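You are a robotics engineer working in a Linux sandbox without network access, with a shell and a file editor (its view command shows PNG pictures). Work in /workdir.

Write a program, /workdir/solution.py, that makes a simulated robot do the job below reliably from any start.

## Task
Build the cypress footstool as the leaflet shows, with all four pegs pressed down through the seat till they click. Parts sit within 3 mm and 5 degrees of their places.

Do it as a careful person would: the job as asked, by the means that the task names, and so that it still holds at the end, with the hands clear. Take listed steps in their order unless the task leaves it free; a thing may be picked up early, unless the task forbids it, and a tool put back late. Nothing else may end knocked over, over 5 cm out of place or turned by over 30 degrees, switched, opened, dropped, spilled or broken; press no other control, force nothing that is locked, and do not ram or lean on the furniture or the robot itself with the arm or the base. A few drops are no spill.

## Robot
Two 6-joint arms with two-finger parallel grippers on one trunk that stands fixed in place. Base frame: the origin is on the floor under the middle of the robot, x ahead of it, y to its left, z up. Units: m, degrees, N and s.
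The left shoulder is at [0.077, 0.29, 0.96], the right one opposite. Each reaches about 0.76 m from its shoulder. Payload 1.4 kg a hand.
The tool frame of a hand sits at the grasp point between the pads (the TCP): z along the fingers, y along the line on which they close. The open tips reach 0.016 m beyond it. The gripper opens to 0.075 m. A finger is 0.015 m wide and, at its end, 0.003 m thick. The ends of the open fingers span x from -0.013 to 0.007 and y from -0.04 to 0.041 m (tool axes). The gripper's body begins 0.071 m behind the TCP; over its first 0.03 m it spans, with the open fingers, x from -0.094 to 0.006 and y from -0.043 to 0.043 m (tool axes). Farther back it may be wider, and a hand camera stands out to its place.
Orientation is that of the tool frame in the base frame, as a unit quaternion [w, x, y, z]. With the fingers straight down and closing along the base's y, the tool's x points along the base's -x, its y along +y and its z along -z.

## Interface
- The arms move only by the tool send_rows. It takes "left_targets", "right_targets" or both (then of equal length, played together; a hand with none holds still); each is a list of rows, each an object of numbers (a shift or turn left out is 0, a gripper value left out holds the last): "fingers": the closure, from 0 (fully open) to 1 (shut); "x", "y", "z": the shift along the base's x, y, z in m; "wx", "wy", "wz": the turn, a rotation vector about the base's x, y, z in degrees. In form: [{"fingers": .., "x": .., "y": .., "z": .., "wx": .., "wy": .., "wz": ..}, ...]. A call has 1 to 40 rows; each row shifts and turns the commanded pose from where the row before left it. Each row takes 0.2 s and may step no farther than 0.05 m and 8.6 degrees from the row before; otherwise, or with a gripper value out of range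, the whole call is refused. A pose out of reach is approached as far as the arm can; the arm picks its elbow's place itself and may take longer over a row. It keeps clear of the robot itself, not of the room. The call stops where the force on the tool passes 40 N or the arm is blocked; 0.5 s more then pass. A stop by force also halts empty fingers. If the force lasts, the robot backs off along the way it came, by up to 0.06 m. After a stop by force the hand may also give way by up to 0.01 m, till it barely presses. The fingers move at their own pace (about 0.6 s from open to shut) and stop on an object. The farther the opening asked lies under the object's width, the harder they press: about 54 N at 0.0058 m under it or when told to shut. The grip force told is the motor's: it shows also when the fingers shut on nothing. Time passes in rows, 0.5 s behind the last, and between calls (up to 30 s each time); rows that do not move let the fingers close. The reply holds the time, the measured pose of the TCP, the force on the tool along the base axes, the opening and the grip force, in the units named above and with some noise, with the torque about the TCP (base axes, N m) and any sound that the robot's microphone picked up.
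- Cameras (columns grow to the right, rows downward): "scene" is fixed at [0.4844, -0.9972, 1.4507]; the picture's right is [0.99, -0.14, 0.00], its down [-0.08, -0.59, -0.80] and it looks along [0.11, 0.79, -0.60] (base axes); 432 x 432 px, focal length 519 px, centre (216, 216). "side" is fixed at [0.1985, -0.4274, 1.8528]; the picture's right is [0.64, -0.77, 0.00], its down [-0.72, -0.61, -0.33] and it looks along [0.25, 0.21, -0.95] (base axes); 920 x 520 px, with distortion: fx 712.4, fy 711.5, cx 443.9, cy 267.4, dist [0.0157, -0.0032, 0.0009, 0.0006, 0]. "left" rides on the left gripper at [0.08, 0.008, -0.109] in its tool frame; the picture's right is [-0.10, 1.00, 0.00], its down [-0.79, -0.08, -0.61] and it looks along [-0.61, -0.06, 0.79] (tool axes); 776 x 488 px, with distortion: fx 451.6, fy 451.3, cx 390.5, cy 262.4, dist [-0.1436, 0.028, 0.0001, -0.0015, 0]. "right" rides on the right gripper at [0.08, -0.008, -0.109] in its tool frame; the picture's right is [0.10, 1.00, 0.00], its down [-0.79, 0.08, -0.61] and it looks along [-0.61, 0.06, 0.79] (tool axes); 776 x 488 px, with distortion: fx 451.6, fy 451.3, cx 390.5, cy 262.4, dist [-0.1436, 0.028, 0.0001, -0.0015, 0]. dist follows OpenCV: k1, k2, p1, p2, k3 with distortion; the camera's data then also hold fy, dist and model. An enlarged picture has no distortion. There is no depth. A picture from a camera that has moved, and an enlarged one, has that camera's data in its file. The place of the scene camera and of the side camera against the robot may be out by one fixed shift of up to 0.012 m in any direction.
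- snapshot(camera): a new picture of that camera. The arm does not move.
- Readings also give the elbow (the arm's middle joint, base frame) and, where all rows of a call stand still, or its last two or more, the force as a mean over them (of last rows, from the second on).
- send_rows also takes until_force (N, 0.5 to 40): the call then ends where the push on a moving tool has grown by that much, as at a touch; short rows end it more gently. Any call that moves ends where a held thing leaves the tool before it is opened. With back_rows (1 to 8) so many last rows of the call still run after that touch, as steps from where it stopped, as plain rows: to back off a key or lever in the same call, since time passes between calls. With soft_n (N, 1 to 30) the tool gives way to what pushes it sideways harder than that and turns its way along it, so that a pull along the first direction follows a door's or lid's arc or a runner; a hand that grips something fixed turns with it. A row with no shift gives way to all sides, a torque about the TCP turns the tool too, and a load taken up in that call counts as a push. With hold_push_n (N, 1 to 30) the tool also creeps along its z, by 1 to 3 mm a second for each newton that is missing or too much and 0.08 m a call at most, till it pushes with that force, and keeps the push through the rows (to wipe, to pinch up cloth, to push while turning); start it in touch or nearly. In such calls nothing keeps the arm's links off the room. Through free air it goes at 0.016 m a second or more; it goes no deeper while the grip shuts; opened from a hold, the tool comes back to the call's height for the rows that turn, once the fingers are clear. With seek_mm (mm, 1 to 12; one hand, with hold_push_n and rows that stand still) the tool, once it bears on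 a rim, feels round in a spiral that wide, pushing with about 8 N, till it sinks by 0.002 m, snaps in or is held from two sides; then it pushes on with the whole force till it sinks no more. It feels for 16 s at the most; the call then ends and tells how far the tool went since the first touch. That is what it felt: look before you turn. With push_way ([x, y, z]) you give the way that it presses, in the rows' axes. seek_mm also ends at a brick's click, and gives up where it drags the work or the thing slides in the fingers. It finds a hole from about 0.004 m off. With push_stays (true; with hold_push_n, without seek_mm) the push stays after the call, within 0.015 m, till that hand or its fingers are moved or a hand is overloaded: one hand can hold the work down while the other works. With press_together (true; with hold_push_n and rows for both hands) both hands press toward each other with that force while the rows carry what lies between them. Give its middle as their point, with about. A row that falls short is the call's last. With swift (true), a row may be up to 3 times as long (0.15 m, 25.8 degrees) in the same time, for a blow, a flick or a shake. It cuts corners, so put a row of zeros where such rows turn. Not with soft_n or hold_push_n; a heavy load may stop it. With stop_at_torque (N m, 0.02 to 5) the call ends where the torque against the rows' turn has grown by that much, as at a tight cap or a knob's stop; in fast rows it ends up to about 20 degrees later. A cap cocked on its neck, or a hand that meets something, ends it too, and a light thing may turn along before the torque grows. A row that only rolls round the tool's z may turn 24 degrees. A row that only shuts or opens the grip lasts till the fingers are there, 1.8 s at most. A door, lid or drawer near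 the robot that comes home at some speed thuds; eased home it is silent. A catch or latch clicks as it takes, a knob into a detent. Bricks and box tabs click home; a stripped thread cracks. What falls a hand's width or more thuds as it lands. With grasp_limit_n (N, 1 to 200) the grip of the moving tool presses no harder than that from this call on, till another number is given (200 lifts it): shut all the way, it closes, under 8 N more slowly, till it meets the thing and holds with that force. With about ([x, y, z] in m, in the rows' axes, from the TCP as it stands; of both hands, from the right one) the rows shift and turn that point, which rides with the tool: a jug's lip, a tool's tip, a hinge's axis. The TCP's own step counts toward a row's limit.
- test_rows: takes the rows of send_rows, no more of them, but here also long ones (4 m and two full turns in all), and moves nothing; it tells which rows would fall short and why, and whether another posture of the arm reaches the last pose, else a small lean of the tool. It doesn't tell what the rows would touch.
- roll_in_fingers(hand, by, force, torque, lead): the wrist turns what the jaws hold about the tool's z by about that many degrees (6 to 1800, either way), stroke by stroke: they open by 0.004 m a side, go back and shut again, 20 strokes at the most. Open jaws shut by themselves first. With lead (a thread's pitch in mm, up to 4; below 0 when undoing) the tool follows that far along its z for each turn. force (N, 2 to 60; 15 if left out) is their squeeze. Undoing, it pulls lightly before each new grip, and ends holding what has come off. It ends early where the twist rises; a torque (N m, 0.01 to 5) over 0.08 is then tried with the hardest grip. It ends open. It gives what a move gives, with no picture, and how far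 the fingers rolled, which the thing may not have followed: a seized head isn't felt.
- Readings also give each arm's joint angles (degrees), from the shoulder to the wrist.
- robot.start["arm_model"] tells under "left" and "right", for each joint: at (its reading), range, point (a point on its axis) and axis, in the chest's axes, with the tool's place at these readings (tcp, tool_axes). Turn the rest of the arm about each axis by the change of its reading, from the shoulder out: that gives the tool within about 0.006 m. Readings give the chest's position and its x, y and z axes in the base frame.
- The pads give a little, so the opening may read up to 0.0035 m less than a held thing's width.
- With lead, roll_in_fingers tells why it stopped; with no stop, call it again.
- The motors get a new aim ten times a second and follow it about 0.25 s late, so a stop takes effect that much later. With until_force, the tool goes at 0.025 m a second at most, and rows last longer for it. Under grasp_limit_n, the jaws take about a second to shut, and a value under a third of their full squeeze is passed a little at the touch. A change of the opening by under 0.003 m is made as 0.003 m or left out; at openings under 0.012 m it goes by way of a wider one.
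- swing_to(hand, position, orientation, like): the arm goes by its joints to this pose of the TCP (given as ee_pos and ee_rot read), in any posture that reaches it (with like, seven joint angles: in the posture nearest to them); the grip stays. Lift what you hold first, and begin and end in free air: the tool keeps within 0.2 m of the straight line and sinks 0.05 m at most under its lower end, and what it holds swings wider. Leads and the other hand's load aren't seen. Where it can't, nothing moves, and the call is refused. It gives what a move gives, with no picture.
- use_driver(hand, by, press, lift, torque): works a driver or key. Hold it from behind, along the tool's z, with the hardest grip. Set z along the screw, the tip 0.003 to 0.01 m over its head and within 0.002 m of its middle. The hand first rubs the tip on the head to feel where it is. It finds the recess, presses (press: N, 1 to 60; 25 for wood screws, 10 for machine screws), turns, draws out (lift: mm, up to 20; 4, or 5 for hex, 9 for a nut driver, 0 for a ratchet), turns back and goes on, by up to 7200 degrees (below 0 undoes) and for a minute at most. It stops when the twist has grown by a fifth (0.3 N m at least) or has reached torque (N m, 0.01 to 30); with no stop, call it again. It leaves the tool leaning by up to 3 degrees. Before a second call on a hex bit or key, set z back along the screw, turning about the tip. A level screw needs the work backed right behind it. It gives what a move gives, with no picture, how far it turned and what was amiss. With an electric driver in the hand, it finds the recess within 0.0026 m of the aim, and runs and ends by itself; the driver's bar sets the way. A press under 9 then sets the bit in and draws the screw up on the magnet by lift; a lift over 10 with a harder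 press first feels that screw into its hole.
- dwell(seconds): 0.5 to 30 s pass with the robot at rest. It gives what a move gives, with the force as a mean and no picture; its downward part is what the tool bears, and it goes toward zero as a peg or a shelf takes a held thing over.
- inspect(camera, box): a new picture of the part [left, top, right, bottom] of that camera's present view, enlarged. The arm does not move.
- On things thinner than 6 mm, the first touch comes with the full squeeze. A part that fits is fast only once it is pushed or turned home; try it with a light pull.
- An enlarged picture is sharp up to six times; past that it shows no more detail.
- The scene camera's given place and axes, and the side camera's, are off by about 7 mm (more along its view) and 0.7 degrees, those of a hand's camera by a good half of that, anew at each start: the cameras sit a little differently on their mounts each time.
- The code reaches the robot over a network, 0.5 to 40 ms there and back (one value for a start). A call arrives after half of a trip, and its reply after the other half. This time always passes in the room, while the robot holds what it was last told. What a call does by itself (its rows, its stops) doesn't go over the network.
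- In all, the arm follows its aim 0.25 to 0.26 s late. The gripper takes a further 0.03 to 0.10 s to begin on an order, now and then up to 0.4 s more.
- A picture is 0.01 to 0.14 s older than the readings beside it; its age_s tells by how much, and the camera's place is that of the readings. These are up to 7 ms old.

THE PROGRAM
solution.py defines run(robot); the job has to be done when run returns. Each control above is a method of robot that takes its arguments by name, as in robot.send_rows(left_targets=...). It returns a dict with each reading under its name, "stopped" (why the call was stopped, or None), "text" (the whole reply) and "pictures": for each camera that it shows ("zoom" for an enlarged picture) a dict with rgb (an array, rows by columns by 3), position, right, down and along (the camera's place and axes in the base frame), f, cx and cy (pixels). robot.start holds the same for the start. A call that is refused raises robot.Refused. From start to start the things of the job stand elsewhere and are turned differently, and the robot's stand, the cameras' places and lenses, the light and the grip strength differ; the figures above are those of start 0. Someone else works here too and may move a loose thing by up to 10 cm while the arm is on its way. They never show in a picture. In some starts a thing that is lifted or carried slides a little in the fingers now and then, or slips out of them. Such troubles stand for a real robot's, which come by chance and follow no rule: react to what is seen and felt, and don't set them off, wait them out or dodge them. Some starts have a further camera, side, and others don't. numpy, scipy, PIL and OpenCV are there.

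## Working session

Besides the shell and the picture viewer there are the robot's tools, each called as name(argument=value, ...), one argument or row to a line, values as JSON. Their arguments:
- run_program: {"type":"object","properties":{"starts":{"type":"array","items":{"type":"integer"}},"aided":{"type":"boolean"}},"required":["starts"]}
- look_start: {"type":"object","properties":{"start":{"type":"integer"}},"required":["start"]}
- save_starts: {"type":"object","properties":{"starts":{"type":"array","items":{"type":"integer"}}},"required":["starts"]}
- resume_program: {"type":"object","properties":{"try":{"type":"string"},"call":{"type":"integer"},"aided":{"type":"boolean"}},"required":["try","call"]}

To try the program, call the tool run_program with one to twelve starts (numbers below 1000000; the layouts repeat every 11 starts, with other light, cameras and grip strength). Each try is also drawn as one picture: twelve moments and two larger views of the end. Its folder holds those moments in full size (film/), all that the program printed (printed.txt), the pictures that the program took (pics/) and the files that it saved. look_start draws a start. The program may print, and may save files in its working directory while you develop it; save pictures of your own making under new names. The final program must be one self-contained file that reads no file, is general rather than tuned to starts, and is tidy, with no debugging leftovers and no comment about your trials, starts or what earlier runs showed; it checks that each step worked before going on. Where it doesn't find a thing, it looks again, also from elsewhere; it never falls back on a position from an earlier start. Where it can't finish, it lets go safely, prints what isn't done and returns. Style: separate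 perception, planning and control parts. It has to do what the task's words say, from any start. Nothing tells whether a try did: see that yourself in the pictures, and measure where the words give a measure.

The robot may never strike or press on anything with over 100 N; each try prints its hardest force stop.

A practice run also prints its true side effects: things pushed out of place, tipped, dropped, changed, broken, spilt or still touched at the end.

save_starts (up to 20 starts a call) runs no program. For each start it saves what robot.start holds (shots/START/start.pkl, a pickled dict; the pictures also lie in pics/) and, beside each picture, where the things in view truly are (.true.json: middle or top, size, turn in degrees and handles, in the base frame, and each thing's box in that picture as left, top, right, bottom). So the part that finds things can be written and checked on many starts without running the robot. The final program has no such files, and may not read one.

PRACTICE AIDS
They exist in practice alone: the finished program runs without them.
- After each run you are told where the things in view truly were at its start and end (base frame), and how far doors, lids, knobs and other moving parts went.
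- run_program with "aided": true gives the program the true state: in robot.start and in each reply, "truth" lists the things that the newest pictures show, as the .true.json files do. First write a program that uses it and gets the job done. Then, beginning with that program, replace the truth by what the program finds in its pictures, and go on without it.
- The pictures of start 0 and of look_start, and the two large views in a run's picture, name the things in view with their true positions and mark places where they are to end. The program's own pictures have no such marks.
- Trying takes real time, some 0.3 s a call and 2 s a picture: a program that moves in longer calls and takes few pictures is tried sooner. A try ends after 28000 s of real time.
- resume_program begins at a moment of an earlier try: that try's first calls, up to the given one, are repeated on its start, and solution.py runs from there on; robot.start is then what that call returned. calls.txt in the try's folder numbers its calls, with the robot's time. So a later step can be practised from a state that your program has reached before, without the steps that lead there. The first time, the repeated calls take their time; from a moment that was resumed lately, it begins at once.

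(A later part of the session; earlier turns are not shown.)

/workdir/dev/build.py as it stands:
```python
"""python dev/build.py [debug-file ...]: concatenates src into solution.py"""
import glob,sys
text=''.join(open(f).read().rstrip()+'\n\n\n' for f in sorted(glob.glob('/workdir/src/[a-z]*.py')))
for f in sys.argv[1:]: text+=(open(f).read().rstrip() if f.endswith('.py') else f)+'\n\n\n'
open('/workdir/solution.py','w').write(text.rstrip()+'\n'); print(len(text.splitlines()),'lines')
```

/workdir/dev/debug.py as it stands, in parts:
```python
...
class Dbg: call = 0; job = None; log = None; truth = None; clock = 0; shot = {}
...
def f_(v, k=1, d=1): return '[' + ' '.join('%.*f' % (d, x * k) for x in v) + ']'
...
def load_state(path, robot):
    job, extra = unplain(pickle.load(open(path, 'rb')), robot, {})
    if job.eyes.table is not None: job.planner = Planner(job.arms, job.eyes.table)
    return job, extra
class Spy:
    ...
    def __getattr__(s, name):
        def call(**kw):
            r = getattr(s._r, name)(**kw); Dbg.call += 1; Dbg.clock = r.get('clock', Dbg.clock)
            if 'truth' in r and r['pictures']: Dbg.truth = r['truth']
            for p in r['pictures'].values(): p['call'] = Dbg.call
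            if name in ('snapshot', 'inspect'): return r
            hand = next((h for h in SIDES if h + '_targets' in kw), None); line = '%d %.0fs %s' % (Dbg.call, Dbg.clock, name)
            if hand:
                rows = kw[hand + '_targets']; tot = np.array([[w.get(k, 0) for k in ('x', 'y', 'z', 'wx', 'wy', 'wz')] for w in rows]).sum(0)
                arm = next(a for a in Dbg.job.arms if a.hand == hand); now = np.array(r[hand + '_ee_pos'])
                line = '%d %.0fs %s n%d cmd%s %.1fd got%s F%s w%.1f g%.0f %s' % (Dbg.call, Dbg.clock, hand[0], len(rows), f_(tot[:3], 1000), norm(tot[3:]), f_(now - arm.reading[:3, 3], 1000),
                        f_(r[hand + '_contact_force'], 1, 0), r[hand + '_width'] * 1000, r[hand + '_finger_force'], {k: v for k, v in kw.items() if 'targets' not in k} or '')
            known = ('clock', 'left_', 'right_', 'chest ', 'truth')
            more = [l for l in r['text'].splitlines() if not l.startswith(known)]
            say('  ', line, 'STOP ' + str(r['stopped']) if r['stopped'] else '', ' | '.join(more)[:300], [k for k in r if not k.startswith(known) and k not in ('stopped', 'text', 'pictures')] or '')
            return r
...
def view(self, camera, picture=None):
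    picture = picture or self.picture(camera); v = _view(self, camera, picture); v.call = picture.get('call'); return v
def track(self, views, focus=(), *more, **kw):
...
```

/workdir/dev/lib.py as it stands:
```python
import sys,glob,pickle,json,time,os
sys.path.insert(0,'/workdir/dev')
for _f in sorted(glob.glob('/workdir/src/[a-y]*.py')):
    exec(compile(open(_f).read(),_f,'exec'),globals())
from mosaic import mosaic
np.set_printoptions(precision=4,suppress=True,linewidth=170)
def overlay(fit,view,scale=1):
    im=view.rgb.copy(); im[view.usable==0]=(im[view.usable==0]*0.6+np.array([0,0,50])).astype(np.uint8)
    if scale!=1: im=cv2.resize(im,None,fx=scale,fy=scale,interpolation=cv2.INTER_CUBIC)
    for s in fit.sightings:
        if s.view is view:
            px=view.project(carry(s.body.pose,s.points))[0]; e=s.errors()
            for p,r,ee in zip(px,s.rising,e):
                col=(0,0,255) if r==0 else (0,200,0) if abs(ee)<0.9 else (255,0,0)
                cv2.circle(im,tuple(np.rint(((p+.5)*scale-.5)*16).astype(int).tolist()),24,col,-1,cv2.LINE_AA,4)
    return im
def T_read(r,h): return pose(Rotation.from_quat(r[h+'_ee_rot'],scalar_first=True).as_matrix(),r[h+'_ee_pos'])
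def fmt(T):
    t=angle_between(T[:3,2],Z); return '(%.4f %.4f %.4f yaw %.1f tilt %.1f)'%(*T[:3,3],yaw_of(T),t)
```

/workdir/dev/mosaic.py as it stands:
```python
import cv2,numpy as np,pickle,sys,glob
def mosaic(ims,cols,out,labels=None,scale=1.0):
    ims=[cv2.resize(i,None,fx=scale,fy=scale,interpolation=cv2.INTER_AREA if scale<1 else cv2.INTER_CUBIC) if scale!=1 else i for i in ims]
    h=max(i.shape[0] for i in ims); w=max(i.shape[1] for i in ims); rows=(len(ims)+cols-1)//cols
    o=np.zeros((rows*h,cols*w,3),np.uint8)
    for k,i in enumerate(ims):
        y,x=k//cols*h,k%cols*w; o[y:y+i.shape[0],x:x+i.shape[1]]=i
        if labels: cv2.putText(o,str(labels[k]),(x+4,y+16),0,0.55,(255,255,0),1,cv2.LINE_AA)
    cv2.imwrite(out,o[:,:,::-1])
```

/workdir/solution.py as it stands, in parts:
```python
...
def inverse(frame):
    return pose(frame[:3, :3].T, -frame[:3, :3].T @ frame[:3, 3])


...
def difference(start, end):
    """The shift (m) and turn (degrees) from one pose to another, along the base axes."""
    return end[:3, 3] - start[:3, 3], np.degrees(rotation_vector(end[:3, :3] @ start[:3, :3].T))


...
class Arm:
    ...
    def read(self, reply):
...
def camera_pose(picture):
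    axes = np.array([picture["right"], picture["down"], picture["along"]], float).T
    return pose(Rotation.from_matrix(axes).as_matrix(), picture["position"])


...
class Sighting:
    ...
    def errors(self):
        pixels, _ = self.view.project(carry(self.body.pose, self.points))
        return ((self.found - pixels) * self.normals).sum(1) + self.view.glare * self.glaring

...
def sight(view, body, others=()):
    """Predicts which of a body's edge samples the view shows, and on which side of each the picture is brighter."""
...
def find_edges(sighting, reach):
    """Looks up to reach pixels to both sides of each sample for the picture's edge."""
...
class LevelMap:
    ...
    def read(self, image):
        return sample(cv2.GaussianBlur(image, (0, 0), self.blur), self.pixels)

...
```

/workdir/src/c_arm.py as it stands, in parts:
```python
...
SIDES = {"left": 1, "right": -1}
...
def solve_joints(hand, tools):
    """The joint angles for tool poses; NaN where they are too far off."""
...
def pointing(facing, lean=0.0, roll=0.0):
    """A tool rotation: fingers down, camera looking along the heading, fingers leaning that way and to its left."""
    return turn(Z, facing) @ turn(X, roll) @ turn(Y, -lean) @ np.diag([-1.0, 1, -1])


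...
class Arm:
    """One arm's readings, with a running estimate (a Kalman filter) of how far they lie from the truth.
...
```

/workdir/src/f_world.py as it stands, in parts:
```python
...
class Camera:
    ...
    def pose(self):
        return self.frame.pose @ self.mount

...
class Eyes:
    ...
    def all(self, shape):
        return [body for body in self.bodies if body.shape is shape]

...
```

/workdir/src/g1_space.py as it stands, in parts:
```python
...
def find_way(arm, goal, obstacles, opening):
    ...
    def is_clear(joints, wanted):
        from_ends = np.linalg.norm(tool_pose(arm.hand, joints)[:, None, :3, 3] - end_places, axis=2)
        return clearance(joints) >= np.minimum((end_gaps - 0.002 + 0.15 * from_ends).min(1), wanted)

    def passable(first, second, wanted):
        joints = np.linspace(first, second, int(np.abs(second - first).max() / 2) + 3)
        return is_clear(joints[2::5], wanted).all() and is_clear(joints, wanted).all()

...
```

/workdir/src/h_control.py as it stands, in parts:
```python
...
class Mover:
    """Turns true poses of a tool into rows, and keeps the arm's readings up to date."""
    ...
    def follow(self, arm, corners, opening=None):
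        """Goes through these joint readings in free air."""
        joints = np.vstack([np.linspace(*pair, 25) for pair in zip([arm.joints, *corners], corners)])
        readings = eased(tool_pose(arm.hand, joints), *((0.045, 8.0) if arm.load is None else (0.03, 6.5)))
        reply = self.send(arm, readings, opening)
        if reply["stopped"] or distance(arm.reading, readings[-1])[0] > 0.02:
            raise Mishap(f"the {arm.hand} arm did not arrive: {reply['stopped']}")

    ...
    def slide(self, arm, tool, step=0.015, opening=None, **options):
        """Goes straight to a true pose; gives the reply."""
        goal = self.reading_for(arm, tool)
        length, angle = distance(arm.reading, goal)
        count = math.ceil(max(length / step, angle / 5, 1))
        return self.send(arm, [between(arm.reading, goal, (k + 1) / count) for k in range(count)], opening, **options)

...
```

```bash
cd /workdir; cat runs/006_start10/log.txt | cut -c1-260; cat runs/006_start2/log.txt | head -24| cut -c1-260
```

```text
park left   
   1 2s l n6 cmd[-56.0 126.4 -18.0] 28.3d got[-55.6 126.7 -18.0] F[0 0 1] w74.9 g0   left joints allow a turn about the tool's z of: [100.0, -160.0] ["left joints allow a turn about the tool's z of"]
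park right   
   2 4s r n8 cmd[-38.1 -246.2 -18.4] 28.4d got[-38.6 -247.0 -17.8] F[1 -0 0] w74.9 g0   right joints allow a turn about the tool's z of: [160.0, -100.0] ["right joints allow a turn about the tool's z of"]
 look 6 iclr 1.4s S 0.92/287 L 0.93/382 L 0.94/242 B 0.96/303 R 0.93/190 tool l[2.9 -2.4 0.8] 1.9 r[-0.1 -4.9 0.8] 4.2
 look 6 iclr 1.2s S 0.92/286 L 0.93/379 L 0.94/243 B 0.95/303 R 0.93/190 P 1.00/59 P 1.00/56 P 0.96/38 P 0.85/42 tool l[-0.1 0.1 0.0] 0.0 r[-0.0 -0.0 0.0] 0.0
 look 6 iclr 0.7s s 0.92/286 l 0.93/379 l 0.94/243 b 0.95/303 r 0.93/190 p 1.00/59 p 1.00/56 p 0.96/38 p 0.85/42 tool r[-0.0 -0.0 0.0] 0.0
== advance at call 6 4s site [380.0 -150.0 740.0] y0.0 t0.0 built 0 
park left    
   7 23s l n8 cmd[-3.4 1.5 -0.7] 44.4d got[-3.7 1.9 -1.0] F[0 1 0] w74.9 g0   left joints allow a turn about the tool's z of: [20.0, -200.0] ["left joints allow a turn about the tool's z of"]
take right leg [424.8 -216.3 740.0] y91.7 t0.0  
   8 25s r n7 cmd[180.1 85.2 -82.0] 24.8d got[180.5 86.7 -82.8] F[-2 -1 -1] w54.9 g0   right joints allow a turn about the tool's z of: [100.0, -140.0] ["right joints allow a turn about the tool's z of"]
 look 9 r 0.7s s 1.00/23 L 0.75/121 d[0.1 -0.3 0.0] 0.1 l 0.91/146 r 0.95/122 p 0.97/39 tool r[3.8 -8.3 3.5] 0.7
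   10 26s r n1 cmd[-4.4 6.7 -7.7] 0.4d got[-4.7 6.3 -8.0] F[2 0 0] w54.9 g0   right joints allow a turn about the tool's z of: [100.0, -140.0] ["right joints allow a turn about the tool's z of"]
   11 28s r n5 cmd[14.4 0.7 -63.7] 0.4d got[15.2 1.2 -62.3] F[0 -0 0] w54.9 g0   right joints allow a turn about the tool's z of: [100.0, -140.0] ["right joints allow a turn about the tool's z of"]
   12 29s r n1 cmd[-0.9 -0.7 -1.6] 0.2d got[-1.7 -1.4 -2.4] F[0 0 -1] w54.9 g0   right joints allow a turn about the tool's z of: [100.0, -140.0] ["right joints allow a turn about the tool's z of"]
   13 29s r n1 cmd[0.8 0.7 0.7] 0.2d got[1.0 0.2 0.7] F[2 1 -0] w54.9 g0   right joints allow a turn about the tool's z of: [100.0, -140.0] ["right joints allow a turn about the tool's z of"]
 look 14 r 0.6s s 1.00/16 L 0.63/112 d[0.0 -0.9 0.0] 0.2 l 0.95/70 r 0.97/91 tool r[-0.3 0.5 -1.0] 0.3
   15 31s r n1 cmd[0.1 -0.9 -2.9] 0.2d got[-0.5 -1.0 -2.5] F[1 -1 -1] w54.9 g0   right joints allow a turn about the tool's z of: [100.0, -140.0] ["right joints allow a turn about the tool's z of"]
   16 31s r n1 cmd[0.6 0.1 -0.5] 0.3d got[0.7 0.5 -0.9] F[-2 -1 -0] w54.9 g0   right joints allow a turn about the tool's z of: [100.0, -140.0] ["right joints allow a turn about the tool's z of"]
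   17 33s r n1 cmd[0.0 0.0 0.0] 0.0d got[1.1 0.4 0.4] F[-1 0 2] w21.7 g58   right joints allow a turn about the tool's z of: [100.0, -140.0] ["right joints allow a turn about the tool's z of"]
   18 34s r n2 cmd[0.1 0.0 21.9] 0.0d got[-1.9 -0.4 19.3] F[-0 0 -2] w21.7 g58   right joints allow a turn about the tool's z of: [100.0, -140.0] ["right joints allow a turn about the tool's z of"]
fit_in right    
   19 38s r n16 cmd[39.9 63.2 2.0] 88.0d got[41.1 62.7 3.7] F[-1 -1 -2] w21.7 g58   right joints allow a turn about the tool's z of: [190.0, -50.0] ["right joints allow a turn about the tool's z of"]
 look 23 rlic 0.9s s 0.89/88 L* 0.89/330 d[1.6 -3.8 -1.7] 0.3 l 0.95/141 r 1.00/45 p 1.00/30 tool l[-2.3 2.2 0.6] 0.6 r[2.0 -3.9 -1.2] 0.4
   24 40s r n2 cmd[-3.0 4.0 -19.9] 0.8d got[-2.5 4.8 -19.5] F[-0 -0 -0] w21.7 g58   right joints allow a turn about the tool's z of: [190.0, -50.0] ["right joints allow a turn about the tool's z of"]
   25 40s r n1 cmd[-0.4 -1.1 -0.5] 0.4d got[-1.8 -1.2 -2.1] F[1 -0 -1] w21.7 g58   right joints allow a turn about the tool's z of: [190.0, -50.0] ["right joints allow a turn about the tool's z of"]
   26 41s r n1 cmd[1.4 0.1 1.5] 0.2d got[2.4 -0.1 2.5] F[-1 -0 -1] w21.7 g58   right joints allow a turn about the tool's z of: [190.0, -50.0] ["right joints allow a turn about the tool's z of"]
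   27 42s r n1 cmd[-1.0 0.2 -1.0] 0.1d got[-0.7 0.7 -0.2] F[2 -1 -1] w21.7 g58   right joints allow a turn about the tool's z of: [190.0, -50.0] ["right joints allow a turn about the tool's z of"]
   28 43s r n1 cmd[-0.3 -0.5 -0.8] 0.1d got[-1.2 -1.1 -1.9] F[2 -0 -2] w21.7 g58   right joints allow a turn about the tool's z of: [190.0, -50.0] ["right joints allow a turn about the tool's z of"]
 look 32 rlic 1.1s s 0.88/91 L* 0.91/357 d[-0.4 0.7 -0.6] 0.2 l 0.93/140 r 1.00/45 p 1.00/30 tool l[-0.8 0.7 0.1] 0.1 r[-0.1 0.6 -0.6] 0.1
   33 45s r n1 cmd[1.2 -0.1 1.7] 0.3d got[1.5 0.3 2.1] F[0 -1 -1] w21.7 g58   right joints allow a turn about the tool's z of: [190.0, -50.0] ["right joints allow a turn about the tool's z of"]
   34 45s r n1 cmd[-0.3 -0.4 -0.4] 0.2d got[-0.2 0.0 -0.5] F[2 0 -2] w21.7 g58   right joints allow a turn about the tool's z of: [190.0, -50.0] ["right joints allow a turn about the tool's z of"]
   35 46s r n1 cmd[-0.1 -0.5 0.1] 0.2d got[-0.8 -1.0 0.4] F[0 1 -3] w21.7 g58   right joints allow a turn about the tool's z of: [190.0, -50.0] ["right joints allow a turn about the tool's z of"]
   36 47s r n1 cmd[0.7 0.5 -0.3] 0.3d got[1.2 1.6 0.2] F[-2 -1 -1] w21.7 g58   right joints allow a turn about the tool's z of: [190.0, -50.0] ["right joints allow a turn about the tool's z of"]
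   37 48s r n1 cmd[-0.5 -1.1 -0.5] 0.4d got[0.1 -1.8 -0.2] F[2 1 -1] w21.7 g58   right joints allow a turn about the tool's z of: [190.0, -50.0] ["right joints allow a turn about the tool's z of"]
 look 41 rlic 1.1s s 0.92/91 L* 0.89/364 d[0.2 0.4 -0.1] 0.1 l 0.94/141 r 1.00/45 p 1.00/30 tool l[-0.3 0.3 -0.0] 0.0 r[0.1 0.5 -0.2] 0.2
   42 50s r n1 cmd[-0.7 0.2 -0.2] 0.3d got[-1.0 -0.2 -1.9] F[0 1 -2] w21.7 g58   right joints allow a turn about the tool's z of: [190.0, -50.0] ["right joints allow a turn about the tool's z of"]
   43 50s r n1 cmd[0.3 0.3 1.6] 0.3d got[-0.1 0.6 1.1] F[0 0 -2] w21.7 g58   right joints allow a turn about the tool's z of: [190.0, -50.0] ["right joints allow a turn about the tool's z of"]
   44 51s r n1 cmd[0.5 -0.3 0.5] 0.1d got[0.0 0.3 0.2] F[0 -0 -2] w21.7 g58   right joints allow a turn about the tool's z of: [190.0, -50.0] ["right joints allow a turn about the tool's z of"]
   45 52s r n1 cmd[0.5 -0.6 0.3] 0.1d got[1.0 -1.4 0.7] F[0 0 -1] w21.7 g58   right joints allow a turn about the tool's z of: [190.0, -50.0] ["right joints allow a turn about the tool's z of"]
   46 52s r n1 cmd[-0.5 0.8 -0.4] 0.4d got[-1.2 0.7 -0.1] F[1 1 -1] w21.7 g57   right joints allow a turn about the tool's z of: [190.0, -50.0] ["right joints allow a turn about the tool's z of"]
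 look 50 rlic 1.1s s 0.92/90 L* 0.89/360 d[0.2 -0.9 -0.1] 0.2 l 0.93/140 r 1.00/45 p 1.00/30 tool l[-0.3 0.3 0.1] 0.0 r[0.4 -0.9 -0.1] 0.2
   51 54s r n1 cmd[0.3 1.0 -0.2] 0.2d got[-0.1 0.8 0.0] F[1 -0 -1] w21.7 g58   right joints allow a turn about the tool's z of: [190.0, -50.0] ["right joints allow a turn about the tool's z of"]
   52 55s r n1 cmd[0.4 0.1 -0.2] 0.2d got[1.2 0.1 0.7] F[-1 -0 -1] w21.7 g58   right joints allow a turn about the tool's z of: [190.0, -50.0] ["right joints allow a turn about the tool's z of"]
   53 56s r n1 cmd[-0.8 0.0 -0.9] 0.3d got[-0.1 -0.1 0.0] F[0 -0 -2] w21.7 g58   right joints allow a turn about the tool's z of: [190.0, -50.0] ["right joints allow a turn about the tool's z of"]
   54 57s r n1 cmd[-0.7 0.1 -1.0] 0.1d got[-0.4 -0.3 -0.9] F[0 -1 -1] w21.7 g58   right joints allow a turn about the tool's z of: [190.0, -50.0] ["right joints allow a turn about the tool's z of"]
 look 58 rlic 1.1s s 0.91/90 L* 0.89/369 d[0.1 -0.3 0.3] 0.2 l 0.92/141 r 1.00/45 p 1.00/30 tool l[-0.3 0.2 0.1] 0.0 r[-0.1 -0.1 0.3] 0.1
   59 59s r n4 cmd[0.0 0.0 -5.4] 0.0d got[-1.4 0.0 -3.5] F[-1 -1 4] w21.7 g58   right joints allow a turn about the tool's z of: [190.0, -50.0] ["right joints allow a turn about the tool's z of"]
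 look 63 rlic 0.9s s 0.91/90 L* 0.91/368 d[0.3 -0.3 0.6] 0.1 l 0.92/140 r 1.00/45 p 1.00/30 tool l[-0.0 0.0 0.0] 0.0 r[0.3 -0.5 0.6] 0.1
let_go right  
   64 61s r n1 cmd[0.0 0.0 0.0] 0.0d got[0.2 1.2 -0.7] F[1 0 1] w54.6 g0   right joints allow a turn about the tool's z of: [190.0, -50.0] ["right joints allow a turn about the tool's z of"]
   65 63s r n5 cmd[0.7 -14.3 68.0] 0.1d got[0.6 -15.0 64.7] F[0 -1 -1] w54.6 g0   right joints allow a turn about the tool's z of: [190.0, -50.0] ["right joints allow a turn about the tool's z of"]
 look 69 rlic 1.1s s 0.87/54 L 0.93/591 d[-0.8 -1.0 0.2] 0.3 l 0.92/195 b 0.82/51 r 1.00/50 p 0.89/14 p 0.94/22 p 1.00/56 p 0.51/6 tool l[1.3 -1.0 0.2] 0.1 r[-0.1 2.1 -1.9] 0.2
== advance at call 69 63s site [379.1 -151.1 740.0] y0.2 t0.0 built 1 leg[0.0 -0.0 0.0] y-0.0 t0.0 
park right    
   70 67s r n9 cmd[-231.2 -139.5 92.6] 23.7d got[-229.2 -140.6 94.8] F[0 0 0] w74.5 g0   right joints allow a turn about the tool's z of: [200.0, -50.0] ["right joints allow a turn about the tool's z of"]
take left leg [524.9 51.9 739.9] y81.8 t0.0  
   71 70s l n13 cmd[268.2 -240.8 -77.2] 56.5d got[266.4 -240.4 -77.1] F[2 -2 -0] w54.9 g0   left joints allow a turn about the tool's z of: [140.0, -90.0] ["left joints allow a turn about the tool's z of"]
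 look 72 l 0.4s s 1.00/263 l 0.91/84 L 0.91/127 d[-0.7 -0.7 0.1] 0.1 r 0.40/5 tool l[3.1 1.8 9.1] 0.8
   73 71s l n1 cmd[-2.5 -1.0 -12.4] 0.9d got[-2.0 -0.6 -12.5] F[3 -2 0] w54.9 g0   left joints allow a turn about the tool's z of: [140.0, -90.0] ["left joints allow a turn about the tool's z of"]
   74 72s l n5 cmd[26.4 -5.0 -63.1] 0.1d got[26.5 -5.6 -61.8] F[-3 1 0] w54.9 g0   left joints allow a turn about the tool's z of: [140.0, -90.0] ["left joints allow a turn about the tool's z of"]
   75 73s l n1 cmd[-0.3 -0.5 -1.0] 0.3d got[-0.6 -0.3 -1.9] F[-2 -0 -1] w54.9 g0   left joints allow a turn about the tool's z of: [140.0, -90.0] ["left joints allow a turn about the tool's z of"]
   76 74s l n1 cmd[0.2 -0.3 1.0] 0.2d got[1.2 -1.4 1.5] F[-2 2 -0] w54.9 g0   left joints allow a turn about the tool's z of: [140.0, -90.0] ["left joints allow a turn about the tool's z of"]
   77 75s l n1 cmd[-1.0 1.0 -0.5] 0.3d got[-1.0 1.4 -0.8] F[-3 1 0] w54.9 g0   left joints allow a turn about the tool's z of: [140.0, -90.0] ["left joints allow a turn about the tool's z of"]
 look 78 l 0.3s s 0.99/248 l 0.91/23 L 0.79/128 d[0.6 -0.3 0.0] 0.1 tool l[-0.3 -1.8 1.1] 0.2
   79 76s l n1 cmd[0.8 1.0 -4.7] 0.4d got[0.7 0.7 -3.5] F[1 0 1] w54.9 g0   left joints allow a turn about the tool's z of: [140.0, -90.0] ["left joints allow a turn about the tool's z of"]
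   80 76s l n1 cmd[0.1 0.2 -1.1] 0.4d got[-0.8 0.7 -3.9] F[2 -1 -0] w54.9 g0   left joints allow a turn about the tool's z of: [140.0, -100.0] ["left joints allow a turn about the tool's z of"]
   81 77s l n1 cmd[0.8 -0.7 2.8] 0.2d got[0.5 -0.8 2.0] F[-0 0 0] w54.9 g0   left joints allow a turn about the tool's z of: [140.0, -100.0] ["left joints allow a turn about the tool's z of"]
   82 78s l n1 cmd[0.3 -0.0 0.9] 0.2d got[1.6 -0.2 3.9] F[2 -2 0] w54.9 g0   left joints allow a turn about the tool's z of: [140.0, -100.0] ["left joints allow a turn about the tool's z of"]
   83 79s l n1 cmd[-1.3 -0.1 -2.9] 0.3d got[-2.2 1.3 -5.3] F[2 -1 1] w54.9 g0   left joints allow a turn about the tool's z of: [140.0, -100.0] ["left joints allow a turn about the tool's z of"]
   84 80s l n1 cmd[0.0 0.0 0.0] 0.0d got[0.6 -0.4 0.7] F[-2 1 -0] w21.7 g58   left joints allow a turn about the tool's z of: [140.0, -100.0] ["left joints allow a turn about the tool's z of"]
   85 80s l n2 cmd[0.3 -0.2 21.9] 0.0d got[0.0 -0.2 19.7] F[2 -1 -2] w21.7 g58   left joints allow a turn about the tool's z of: [140.0, -100.0] ["left joints allow a turn about the tool's z of"]
fit_in left    
Traceback (most recent call last):
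  File "solution.py", line 2298, in run
    else: _run(spy)
          ~~~~^^^^^
  File "solution.py", line 2184, in run
    job.finish()
    ~~~~~~~~~~^^
  File "solution.py", line 2177, in finish
    while self.advance():
          ~~~~~~~~~~~~^^
  File "solution.py", line 2286, in advance
    return _advance(self)
  File "solution.py", line 2173, in advance
    self.hands.fit_in(arm, move.grip, lambda: stool.frame(body.shape) @ in_stool, stool.built)
    ~~~~~~~~~~~~~~~~~^^^^^^^^^^^^^^^^^^^^^^^^^^^^^^^^^^^^^^^^^^^^^^^^^^^^^^^^^^^^^^^^^^^^^^^^^
  File "solution.py", line 2274, in outer
    return inner(self, *a, **k)
  File "solution.py", line 2087, in fit_in
    self.bring(arm, raised(aim(), RISE[body.shape]))
    ~~~~~~~~~~^^^^^^^^^^^^^^^^^^^^^^^^^^^^^^^^^^^^^^
  File "solution.py", line 2068, in bring
    self.travel(arm, arm.solve(wanted @ inverse(arm.in_hand)))
    ~~~~~~~~~~~^^^^^^^^^^^^^^^^^^^^^^^^^^^^^^^^^^^^^^^^^^^^^^^
  File "solution.py", line 2009, in travel
    way = find_way(arm, joints, obstacles, max(arm.opening, opening or 0)) if joint_room(joints) > -5 else None
          ~~~~~~~~^^^^^^^^^^^^^^^^^^^^^^^^^^^^^^^^^^^^^^^^^^^^^^^^^^^^^^^^
  File "solution.py", line 1374, in find_way
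    leaving += [corner] * leaves
               ~~~~~~~~~^~~~~~~~
TypeError: can't multiply sequence by non-int of type 'numpy.bool'

park left   
   1 2s l n8 cmd[-11.7 -76.7 -15.1] 44.1d got[-11.7 -76.7 -15.3] F[0 0 1] w75.0 g0   left joints allow a turn about the tool's z of: [50.0, -200.0] ["left joints allow a turn about the tool's z of"]
park right   
   2 4s r n6 cmd[-66.4 -146.0 -18.2] 28.3d got[-65.8 -146.2 -16.9] F[0 0 0] w75.0 g0   right joints allow a turn about the tool's z of: [160.0, -100.0] ["right joints allow a turn about the tool's z of"]
 look 6 iclr 1.5s S 0.99/564 L 0.94/252 L 0.94/257 B 0.96/306 R 0.97/217 tool l[0.7 -2.9 -2.2] 3.9 r[4.9 0.7 8.2] 4.4
 look 6 iclr 1.2s S 0.99/564 L 0.94/252 L 0.94/257 B 0.96/305 R 0.97/218 P 0.99/55 P 0.97/41 P 1.00/34 P 0.98/35 tool l[-0.0 0.1 0.0] 0.0 r[0.1 -0.2 -0.1] 0.0
 look 6 iclr 0.9s s 0.99/564 l 0.94/252 l 0.94/257 b 0.96/305 r 0.97/218 p 0.99/55 p 0.97/41 p 1.00/34 p 0.98/35 tool l[-0.0 0.0 0.0] 0.0 r[-0.0 -0.0 -0.0] 0.0
== advance at call 6 4s site [440.0 25.0 740.0] y90.0 t0.0 built 0 
park left    
   7 22s l n5 cmd[-19.9 -77.8 1.4] 23.8d got[-21.2 -77.5 -0.7] F[1 1 1] w75.0 g0   left joints allow a turn about the tool's z of: [40.0, -220.0] ["left joints allow a turn about the tool's z of"]
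take right peg [398.7 0.2 746.0] y-124.5 t90.0  
   8 25s r n13 cmd[162.5 288.7 -220.2] 36.8d got[161.0 288.6 -221.7] F[-3 -3 0] w31.9 g0   right joints allow a turn about the tool's z of: [130.0, -110.0] ["right joints allow a turn about the tool's z of"]
 look 9 r 0.5s l 1.00/37 P 0.82/39 d[0.6 0.1 -0.0] 0.6 p 0.84/35 tool r[-0.6 -0.2 -15.1] 0.4
   10 26s r n1 cmd[3.1 1.0 12.2] 0.5d got[3.3 1.4 11.7] F[-1 -1 0] w31.9 g0   right joints allow a turn about the tool's z of: [130.0, -110.0] ["right joints allow a turn about the tool's z of"]
   11 27s r n2 cmd[-0.3 -0.7 -29.5] 0.5d got[-0.1 -1.0 -28.4] F[-3 -3 0] w31.9 g0   right joints allow a turn about the tool's z of: [130.0, -110.0] ["right joints allow a turn about the tool's z of"]
   12 28s r n1 cmd[-0.0 0.2 -1.3] 0.4d got[0.4 0.1 -0.4] F[-1 -0 -0] w31.9 g0   right joints allow a turn about the tool's z of: [130.0, -110.0] ["right joints allow a turn about the tool's z of"]
 look 13 r 0.2s l 1.00/34 P 0.85/39 d[0.1 -0.0 -0.0] 0.5 p 0.93/29 tool r[-0.1 -0.2 -0.4] 0.2
   14 29s r n1 cmd[-0.3 0.3 -4.5] 0.7d got[-0.2 -0.6 -4.1] F[3 2 4] w31.9 g0   right joints allow a turn about the tool's z of: [130.0, -110.0] ["right joints allow a turn about the tool's z of"]
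   15 30s r n1 cmd[-0.0 0.8 -0.5] 0.3d got[-0.5 0.4 -0.3] F[-1 -2 2] w31.9 g0   right joints allow a turn about the tool's z of: [130.0, -110.0] ["right joints allow a turn about the tool's z of"]
   16 30s r n1 cmd[0.5 0.4 -0.2] 0.3d got[0.7 -0.4 0.0] F[-2 -1 2] w31.9 g0   right joints allow a turn about the tool's z of: [130.0, -110.0] ["right joints allow a turn about the tool's z of"]
   17 31s r n1 cmd[-0.2 0.8 -0.2] 0.5d got[-0.2 0.5 0.4] F[2 2 2] w31.9 g0   right joints allow a turn about the tool's z of: [130.0, -110.0] ["right joints allow a turn about the tool's z of"]
   18 32s r n1 cmd[0.1 0.3 -0.7] 0.2d got[-0.2 -0.3 -0.5] F[-1 0 3] w31.9 g0   right joints allow a turn about the tool's z of: [130.0, -110.0] ["right joints allow a turn about the tool's z of"]
   19 33s r n1 cmd[0.0 0.0 0.0] 0.0d got[0.5 0.6 -0.2] F[1 0 3] w10.6 g60   right joints allow a turn about the tool's z of: [130.0, -110.0] ["right joints allow a turn about the tool's z of"]
   20 34s r n2 cmd[0.2 0.2 21.9] 0.0d got[0.6 1.4 16.6] F[-0 -0 -1] w10.6 g58   right joints allow a turn about the tool's z of: [130.0, -110.0] ["right joints allow a turn about the tool's z of"]
```

```bash
cd /workdir && ls -l --time-style=full-iso runs/006_start10/ck | awk '{print $7,$9}' | sort | cut -c1-8,19- | tr '\n' ' '; ls -l --time-style=full-iso runs/006_start*/solution.py runs/006_start*/film.png runs/006_start*/log.txt| awk '{print $7,$9}'; ls -l --time-style=full-iso runs/006_start10/pics/*.png | awk '{print $7,$9}' | sort | cut -c1-8,19- | sed 's/runs.*pics.//' | tr '\n' ' '
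cat > dev/off.py <<'EOF'
"""Offline access to a run's checkpoints and pictures."""
from lib import *
def run(robot): pass
exec(compile(open('/workdir/dev/debug.py').read(),'debug.py','exec'),globals())
def pic(d,call):
    f=glob.glob(f'{d}/pics/{call+1:03d}_*.json')[0]; p=json.load(open(f)); p['rgb']=cv2.imread(f[:-5]+'.png')[:,:,::-1].copy(); p['call']=call; return p
def rundir(s): 
    a,b=s.split(':'); return '/workdir/runs/%03d_start%s'%(int(a),b)
def looks(d): return sorted(int(f.split('look')[-1][:-4]) for f in glob.glob(d+'/ck/look*.pkl'))
def load_look(d,call):
    job,(vs,focus,more,kw)=load_state(f'{d}/ck/look{call}.pkl',None); Dbg.job=job; Dbg.call=call
    return job,[job.eyes.view(c,pic(d,k)) for c,k in vs],focus,more,kw
def drawn(view,bodies,width=None):
    im=view.rgb.copy(); im[view.usable==0]=(im[view.usable==0]*0.6+np.array([0,0,50])).astype(np.uint8)
    for b in bodies:
        s=sight(view,b,bodies)
        if s is None: continue
        find_edges(s,3*max(1,s.coarseness/1.2)); e=s.errors()
        for p,r,ee in zip(s.pixels,s.rising,e):
            col=(0,0,255) if r==0 else (0,220,0) if abs(ee)<s.coarseness else (255,0,0)
            cv2.circle(im,tuple(np.rint(p*16).astype(int).tolist()),30,col,-1,cv2.LINE_AA,4)
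    return im if width is None else cv2.resize(im,None,fx=width/im.shape[1],fy=width/im.shape[1],interpolation=cv2.INTER_AREA)
if __name__=='__main__':
    d=rundir(sys.argv[1]); ims=[]; labels=[]
    for c in sys.argv[2:]:
        job,views,focus,more,kw=load_look(d,int(c)); job.eyes.track(views,focus,*more,**kw)
        for v in views:
            im=drawn(v,job.eyes.bodies); k=min(int(os.environ.get('W',640))/im.shape[1],int(os.environ.get('W',640))*0.63/im.shape[0])
            ims.append(cv2.resize(im,None,fx=k,fy=k,interpolation=cv2.INTER_AREA)); labels.append('%s %s'%(v.call,v.camera.name))
    mosaic(ims,int(os.environ.get('C',2)),'/workdir/view/m1.png',labels)
EOF
cat > /tmp/t.py <<'EOF'
import sys; sys.path.insert(0,'/workdir/dev')
from off import *
d=rundir('6:10')
job0,_=load_state(d+'/ck/move6.pkl',None)
for c in looks(d)[1:]:
    job,(vs,focus,more,kw)=load_state(f'{d}/ck/look{c}.pkl',None); out=[]
    for cam,k in vs:
        if cam.arm:
            p=pic(d,k); p0=json.load(open(d+f'/pics/000_{cam.name}.json'))
            S=pickle.load(open('/workdir/shots/10/start.pkl','rb')); m=inverse(T_read(S,cam.name))@camera_pose(S['pictures'][cam.name])
            out.append('%s %s'%(cam.name,f_(difference(cam.arm.reading,camera_pose(p)@inverse(m))[0],1000)))
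    print(c,*out)
EOF
python /tmp/t.py; python dev/off.py 6:10 14 63
```

```text
  10:10:03 look6.pkl 10:10:23 move6.pkl 10:10:53 look9.pkl 10:11:04 look14.pkl 10:11:35 look23.pkl 10:11:58 look32.pkl 10:12:20 look41.pkl 10:12:42 look50.pkl 10:13:01 look58.pkl 10:13:16 look63.pkl 10:13:31 look69.pkl 10:13:32 move69.pkl 10:13:45 look72.pkl 10:13:55 look78.pkl 00:00:00.000000000 runs/006_start10/film.png
10:14:05.419407065 runs/006_start10/log.txt
10:09:34.013743580 runs/006_start10/solution.py
00:00:00.000000000 runs/006_start2/film.png
10:11:15.383401205 runs/006_start2/log.txt
10:09:35.252971992 runs/006_start2/solution.py
00:00:00.000000000 runs/006_start6/film.png
10:13:23.315405614 runs/006_start6/log.txt
10:09:35.487743340 runs/006_start6/solution.py
00:00:00.000000000 runs/006_start7/film.png
10:10:45.447400173 runs/006_start7/log.txt
10:09:31.654116052 runs/006_start7/solution.py
00:00:00 000_left.png 00:00:00 000_right.png 00:00:00 000_scene.png 00:00:00 000_side.png 00:00:00 003_side.png 00:00:00 004_scene.png 00:00:00 005_left.png 00:00:00 006_right.png 00:00:00 010_right.png 00:00:00 016_right.png 00:00:00 023_right.png 00:00:00 024_zoom.png 00:00:00 025_zoom.png 00:00:00 026_zoom.png 00:00:00 033_right.png 00:00:00 034_zoom.png 00:00:00 035_zoom.png 00:00:00 036_zoom.png 00:00:00 043_right.png 00:00:00 044_zoom.png 00:00:00 045_zoom.png 00:00:00 046_zoom.png 00:00:00 053_right.png 00:00:00 054_zoom.png 00:00:00 055_zoom.png 00:00:00 056_zoom.png 00:00:00 062_right.png 00:00:00 063_zoom.png 00:00:00 064_zoom.png 00:00:00 065_zoom.png 00:00:00 067_right.png 00:00:00 068_zoom.png 00:00:00 069_zoom.png 00:00:00 070_zoom.png 00:00:00 074_right.png 00:00:00 075_zoom.png 00:00:00 076_zoom.png 00:00:00 077_zoom.png 00:00:00 081_left.png 00:00:00 087_left.png 9 right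 [-0.2 0.1 -0.1]Traceback (most recent call last):
  File "/tmp/t.py", line 9, in <module>
    p=pic(d,k); p0=json.load(open(d+f'/pics/000_{cam.name}.json'))
  File "/workdir/dev/off.py", line 6, in pic
    f=glob.glob(f'{d}/pics/{call+1:03d}_*.json')[0]; p=json.load(open(f)); p['rgb']=cv2.imread(f[:-5]+'.png')[:,:,::-1].copy(); p['call']=call; return p
      ~~~~~~~~~~~~~~~~~~~~~~~~~~~~~~~~~~~~~~~~~~^^^
IndexError: list index out of range
Traceback (most recent call last):
  File "/workdir/dev/off.py", line 26, in <module>
    job,views,focus,more,kw=load_look(d,int(c)); job.eyes.track(views,focus,*more,**kw)
                            ~~~~~~~~~^^^^^^^^^^
  File "/workdir/dev/off.py", line 12, in load_look
    return job,[job.eyes.view(c,pic(d,k)) for c,k in vs],focus,more,kw
                                ~~~^^^^^
  File "/workdir/dev/off.py", line 6, in pic
    f=glob.glob(f'{d}/pics/{call+1:03d}_*.json')[0]; p=json.load(open(f)); p['rgb']=cv2.imread(f[:-5]+'.png')[:,:,::-1].copy(); p['call']=call; return p
      ~~~~~~~~~~~~~~~~~~~~~~~~~~~~~~~~~~~~~~~~~~^^^
IndexError: list index out of range
```

View /workdir/view/m1.png

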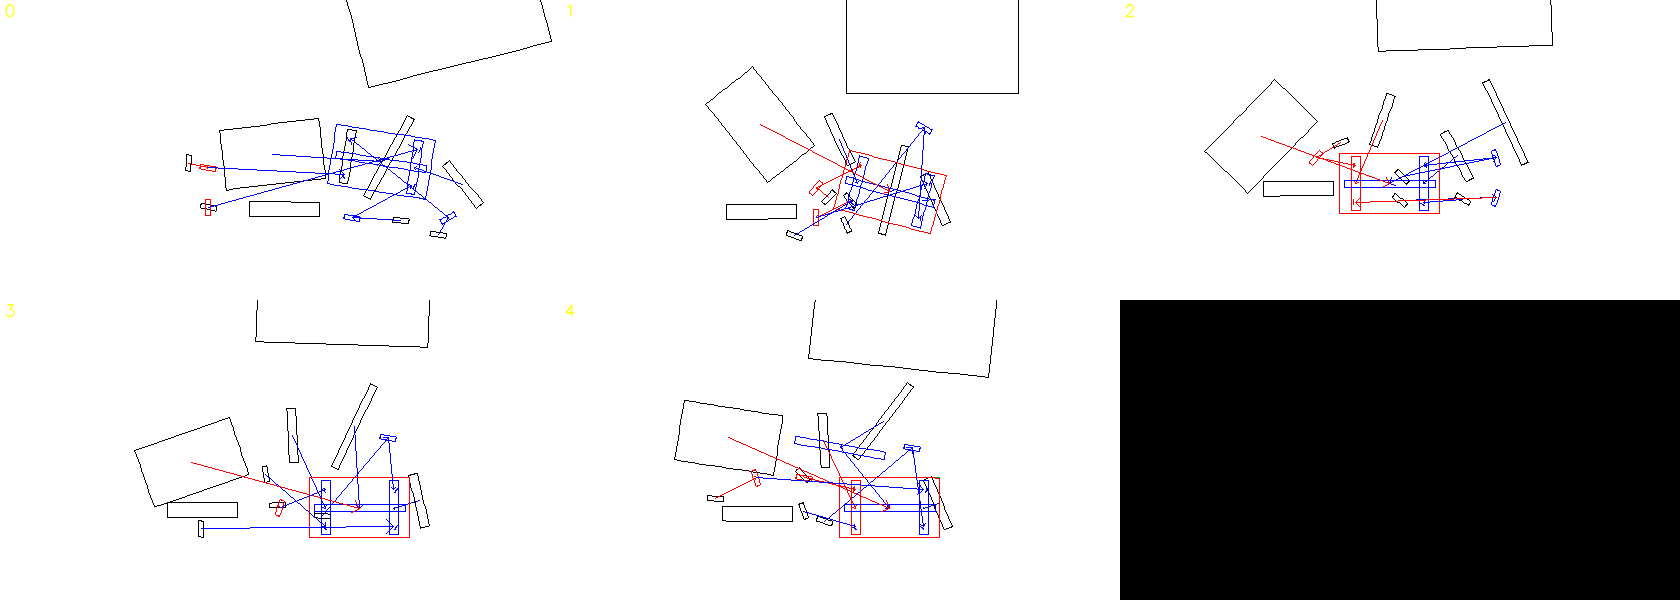

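```bash
cd /workdir && head -30 runs/006_start10/calls.txt | tr '\n' ';'; tail -2 runs/006_start10/calls.txt; ls runs/006_start10/film
```

```text
1 1.8 s send_rows;2 4.0 s send_rows;3 4.0 s snapshot;4 4.1 s snapshot;5 4.1 s snapshot;6 4.6 s snapshot;7 22.9 s send_rows;8 24.8 s send_rows;9 24.8 s snapshot;10 26.4 s send_rows;11 27.9 s send_rows;12 28.6 s send_rows;13 29.3 s send_rows;14 29.3 s snapshot;15 30.7 s send_rows;16 31.4 s send_rows;17 33.0 s send_rows;18 33.9 s send_rows;19 37.7 s send_rows;20 37.7 s snapshot;21 37.8 s inspect;22 37.9 s inspect;23 37.9 s inspect;24 39.8 s send_rows;25 40.5 s send_rows;26 41.2 s send_rows;27 41.9 s send_rows;28 42.6 s send_rows;29 42.6 s snapshot;30 42.7 s inspect;84 79.6 s send_rows
85 80.5 s send_rows
00_0s.png
01_4s.png
02_23s.png
03_28s.png
04_33s.png
05_40s.png
06_51s.png
07_57s.png
08_63s.png
09_70s.png
10_76s.png
11_80s.png
```

```bash
cd /workdir && python - <<'EOF'
s=open('dev/off.py').read()
s=s.replace("""    f=glob.glob(f'{d}/pics/{call+1:03d}_*.json')[0]; p=""","""    files=sorted((f for f in glob.glob(f'{d}/pics/*.json') if 'true' not in f and not f.split('/')[-1].startswith('000')),key=lambda f:int(f.split('/')[-1].split('_')[0]))
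    calls=[int(l.split()[0]) for l in open(d+'/calls.txt') if l.split()[-1] in('snapshot','inspect')]
    f=files[calls.index(call)-len(calls)]; p=""")
open('dev/off.py','w').write(s)
s=open('dev/debug.py').read()
s=s.replace("known = ('clock', 'left_', 'right_', 'chest ', 'truth')","known = ('clock', 'left_', 'right_', 'chest ', 'truth', 'left joints', 'right joints')")
open('dev/debug.py','w').write(s)
s=open('src/g1_space.py').read()
s=s.replace("return is_clear(joints[2::5], wanted).all() and is_clear(joints, wanted).all()","return all(is_clear(joints[2::5], wanted)) and all(is_clear(joints, wanted))")
open('src/g1_space.py','w').write(s)
EOF
python /tmp/t.py; python dev/off.py 6:10 14 63 78
```

```text
9 right [-0.2 0.1 -0.1]
14 right [-0.1 0.1 0.4]
23 right [-1.4 -0.3 0.1] left [-1.2 -0.1 0.0]
32 right [-1.4 -0.3 -0.0] left [-1.3 -0.2 0.0]
41 right [-1.1 -0.2 -0.2] left [-1.3 -0.2 0.0]
50 right [-1.1 -0.4 0.0] left [-1.3 -0.2 0.1]
58 right [-1.3 -0.2 -0.1] left [-1.3 -0.2 0.1]
63 right [-1.3 -0.4 -0.2] left [-1.3 -0.2 0.1]
69 right [-0.9 -0.5 0.1] left [-1.3 -0.2 0.1]
72 left [-0.5 -0.1 -0.1]
78 left [-0.4 -0.4 0.3]
 look 14 r 0.6s s 1.00/16 L 0.63/112 d[0.0 -0.9 0.0] 0.2 l 0.95/70 r 0.97/91 tool r[-0.3 0.5 -1.0] 0.3
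 look 63 rlic 1.6s s 0.91/90 L* 0.91/368 d[0.3 -0.3 0.6] 0.1 l 0.92/140 r 1.00/45 p 1.00/30 tool l[-0.0 0.0 0.0] 0.0 r[0.3 -0.5 0.6] 0.1
 look 78 l 0.3s s 0.99/248 l 0.91/23 L 0.79/128 d[0.6 -0.3 0.0] 0.1 tool l[-0.3 -1.8 1.1] 0.2
```

View /workdir/view/m1.png

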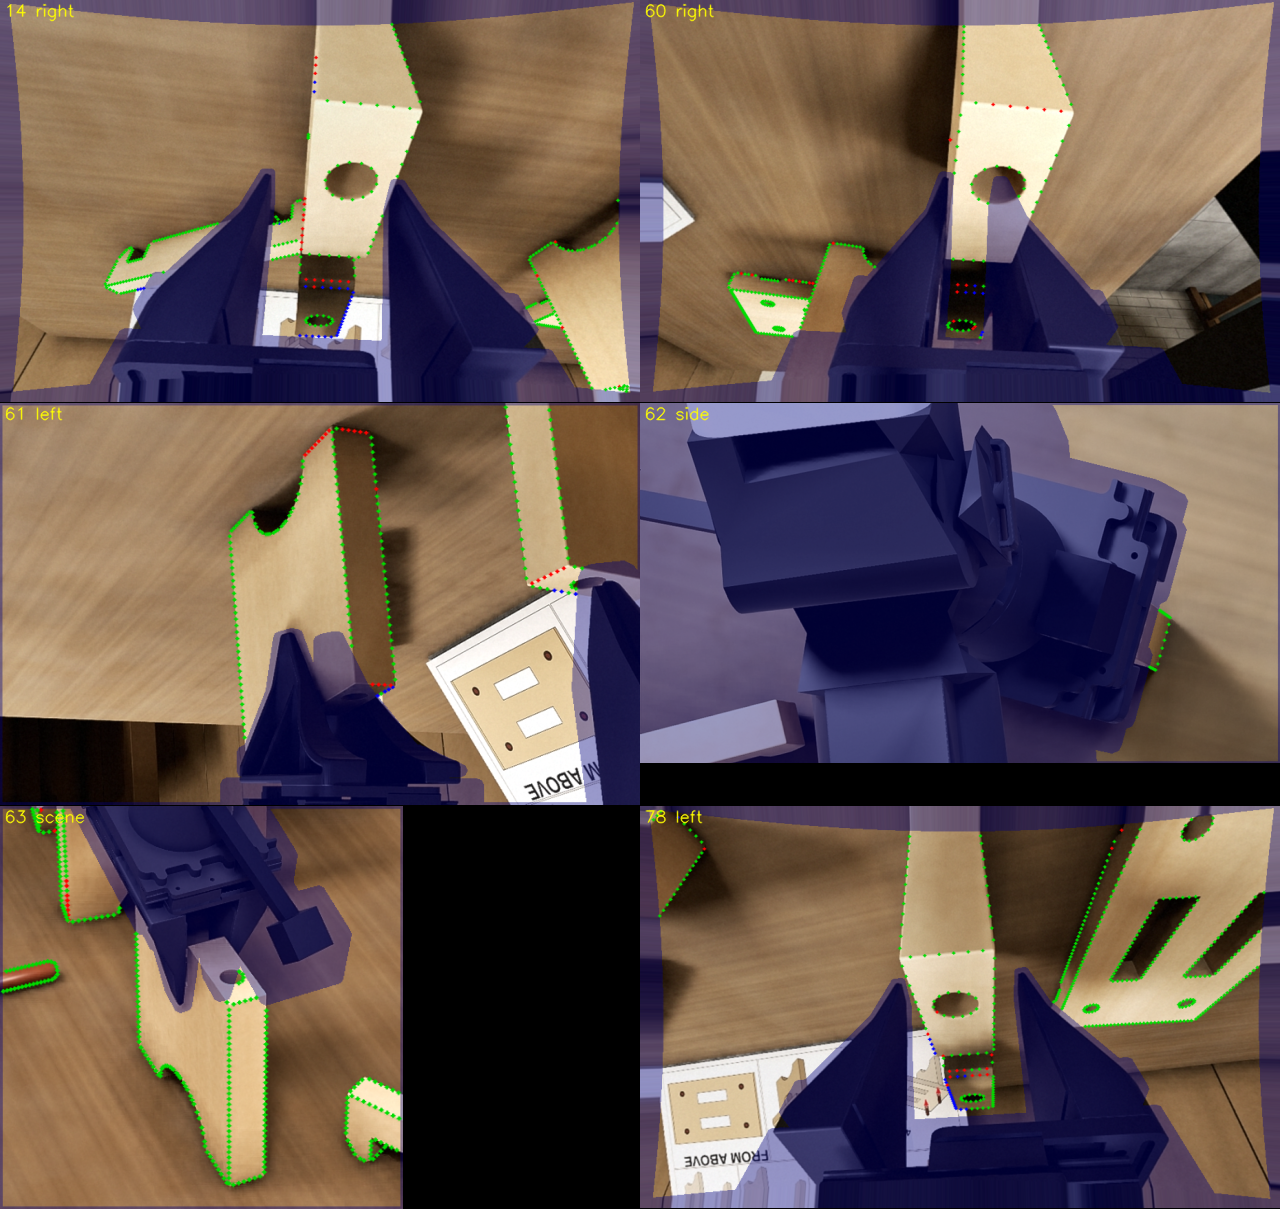

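```bash
cd /workdir && cat > /tmp/exp.py <<'EOF'
def run(robot):
    out=open('log.txt','w')
    def say(*a): print(*a,file=out,flush=True)
    arms=[Arm(h,robot.start) for h in SIDES]; mover=Mover(robot); arm=arms[1]
    mover.follow(arm,[solve_joints('right',pose(pointing(-10,20),(0.36,-0.38,0.95)))],0.0)
    mover.slide(arm,pose(pointing(-10,20),(0.36,-0.38,0.80)))
    o=arm.reading.copy(); cmd=np.zeros(3)
    def go(d,n=1,still=0,**kw):
        rows=[dict(x=d[0]/n/1000,y=d[1]/n/1000,z=d[2]/n/1000) for _ in range(n)]+[dict(x=0.0)]*still
        r=robot.send_rows(right_targets=rows,**kw); arm.read(r); cmd[:]+=d; go.r=r
        return '(%.1f %.1f %.1f)'%tuple((arm.reading[:3,3]-o[:3,3])*1000-cmd)
    def dw(s):
        arm.read(robot.dwell(seconds=s)); return '(%.1f %.1f %.1f)'%tuple((arm.reading[:3,3]-o[:3,3])*1000-cmd)
    O=np.zeros(3)
    say('zero1',*[go(O) for _ in range(8)])
    say('zero5',*[go(O,5) for _ in range(5)])
    say('dwell',*[dw(0.5) for _ in range(3)],*[dw(2) for _ in range(3)])
    for ax,n in zip((X,Y,Z),'xyz'):
        say(n+'+.3',*[go(ax*0.3) for _ in range(10)]); say(n+'-.3',*[go(-ax*0.3) for _ in range(10)])
    say('down5',*[(go(Z*5),go(-Z*5))[1] for _ in range(6)])
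    say('down5 slow',*[(go(Z*5),go(-Z*5,8))[1] for _ in range(6)])
    say('down5 still',*[(go(Z*5),go(-Z*5,2,5))[1] for _ in range(6)])
    say('down5 uf',*[(go(Z*5),go(-Z*5,1,until_force=30))[1] for _ in range(6)])
    say('z',arm.reading[2,3])
    for k in range(40):
        e=go(-Z*(2 if k>11 else 3)); say('press',round(arm.reading[2,3],4),e,arm.force,go.r['stopped'] or '')
        if arm.force[2]>22 or go.r['stopped']: break
    for k in range(3): say('stay',go(O,3),arm.force,go.r.get('right_mean force'))
    for k in range(2): say('dwell',dw(2),arm.force)
    for k in range(8): say('up',go(Z*2),arm.force)
    say('up',go(Z*10),arm.force)
    for uf in (4,8,15,30):
        say('uf',uf,go(-Z*40,10,until_force=uf),round(arm.reading[2,3],4),arm.force,go.r['stopped'],go.r['text'][-300:] if uf==8 else '')
        cmd[:]=(arm.reading[:3,3]-o[:3,3])*1000
        say(' then',go(O),arm.force,go(O),arm.force,go(Z*12),arm.force)
    say('hold',go(-Z*10,2),go(O,8,hold_push_n=8,push_way=[0,0,-1]),round(arm.reading[2,3],4),arm.force,go.r['stopped'],go.r['text'][-300:])
    cmd[:]=(arm.reading[:3,3]-o[:3,3])*1000
    say(' then',go(O),arm.force,go(O),arm.force,go(Z*12),arm.force)
EOF
python dev/build.py /tmp/exp.py
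```

```text
2226 lines
```

run_program(
  starts=[10],
)

```text
start 10: the program ran to its end; ended at 169 s after 182 calls; force stops 0; side effects: none; picture: runs/007_start10/film.png
truly, at the start (base frame, m): footstool leg middle [0.521, 0.057, 0.806], turned -98.0 degrees; footstool leg middle [0.422, -0.211, 0.806], turned -88.0 degrees; footstool rail middle [0.588, -0.306, 0.762], turned 120.0 degrees; footstool seat middle [0.606, 0.213, 0.751], turned 170.0 degrees; cherry peg middle [0.388, 0.178, 0.746], turned 103.0 degrees; cherry peg middle [0.403, 0.287, 0.746], turned -136.0 degrees; cherry peg middle [0.312, 0.377, 0.746], turned 170.0 degrees; cherry peg middle [0.406, 0.007, 0.746], turned 15.0 degrees
truly, at the end (base frame, m): footstool leg middle [0.521, 0.057, 0.806], turned -98.0 degrees; footstool leg middle [0.422, -0.211, 0.806], turned -88.0 degrees; footstool rail middle [0.588, -0.306, 0.762], turned 120.0 degrees; footstool seat middle [0.606, 0.213, 0.751], turned 170.0 degrees; cherry peg middle [0.388, 0.178, 0.746], turned 103.0 degrees; cherry peg middle [0.403, 0.287, 0.746], turned -136.0 degrees; cherry peg middle [0.312, 0.377, 0.746], turned 170.0 degrees; cherry peg middle [0.406, 0.007, 0.746], turned 15.0 degrees
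```

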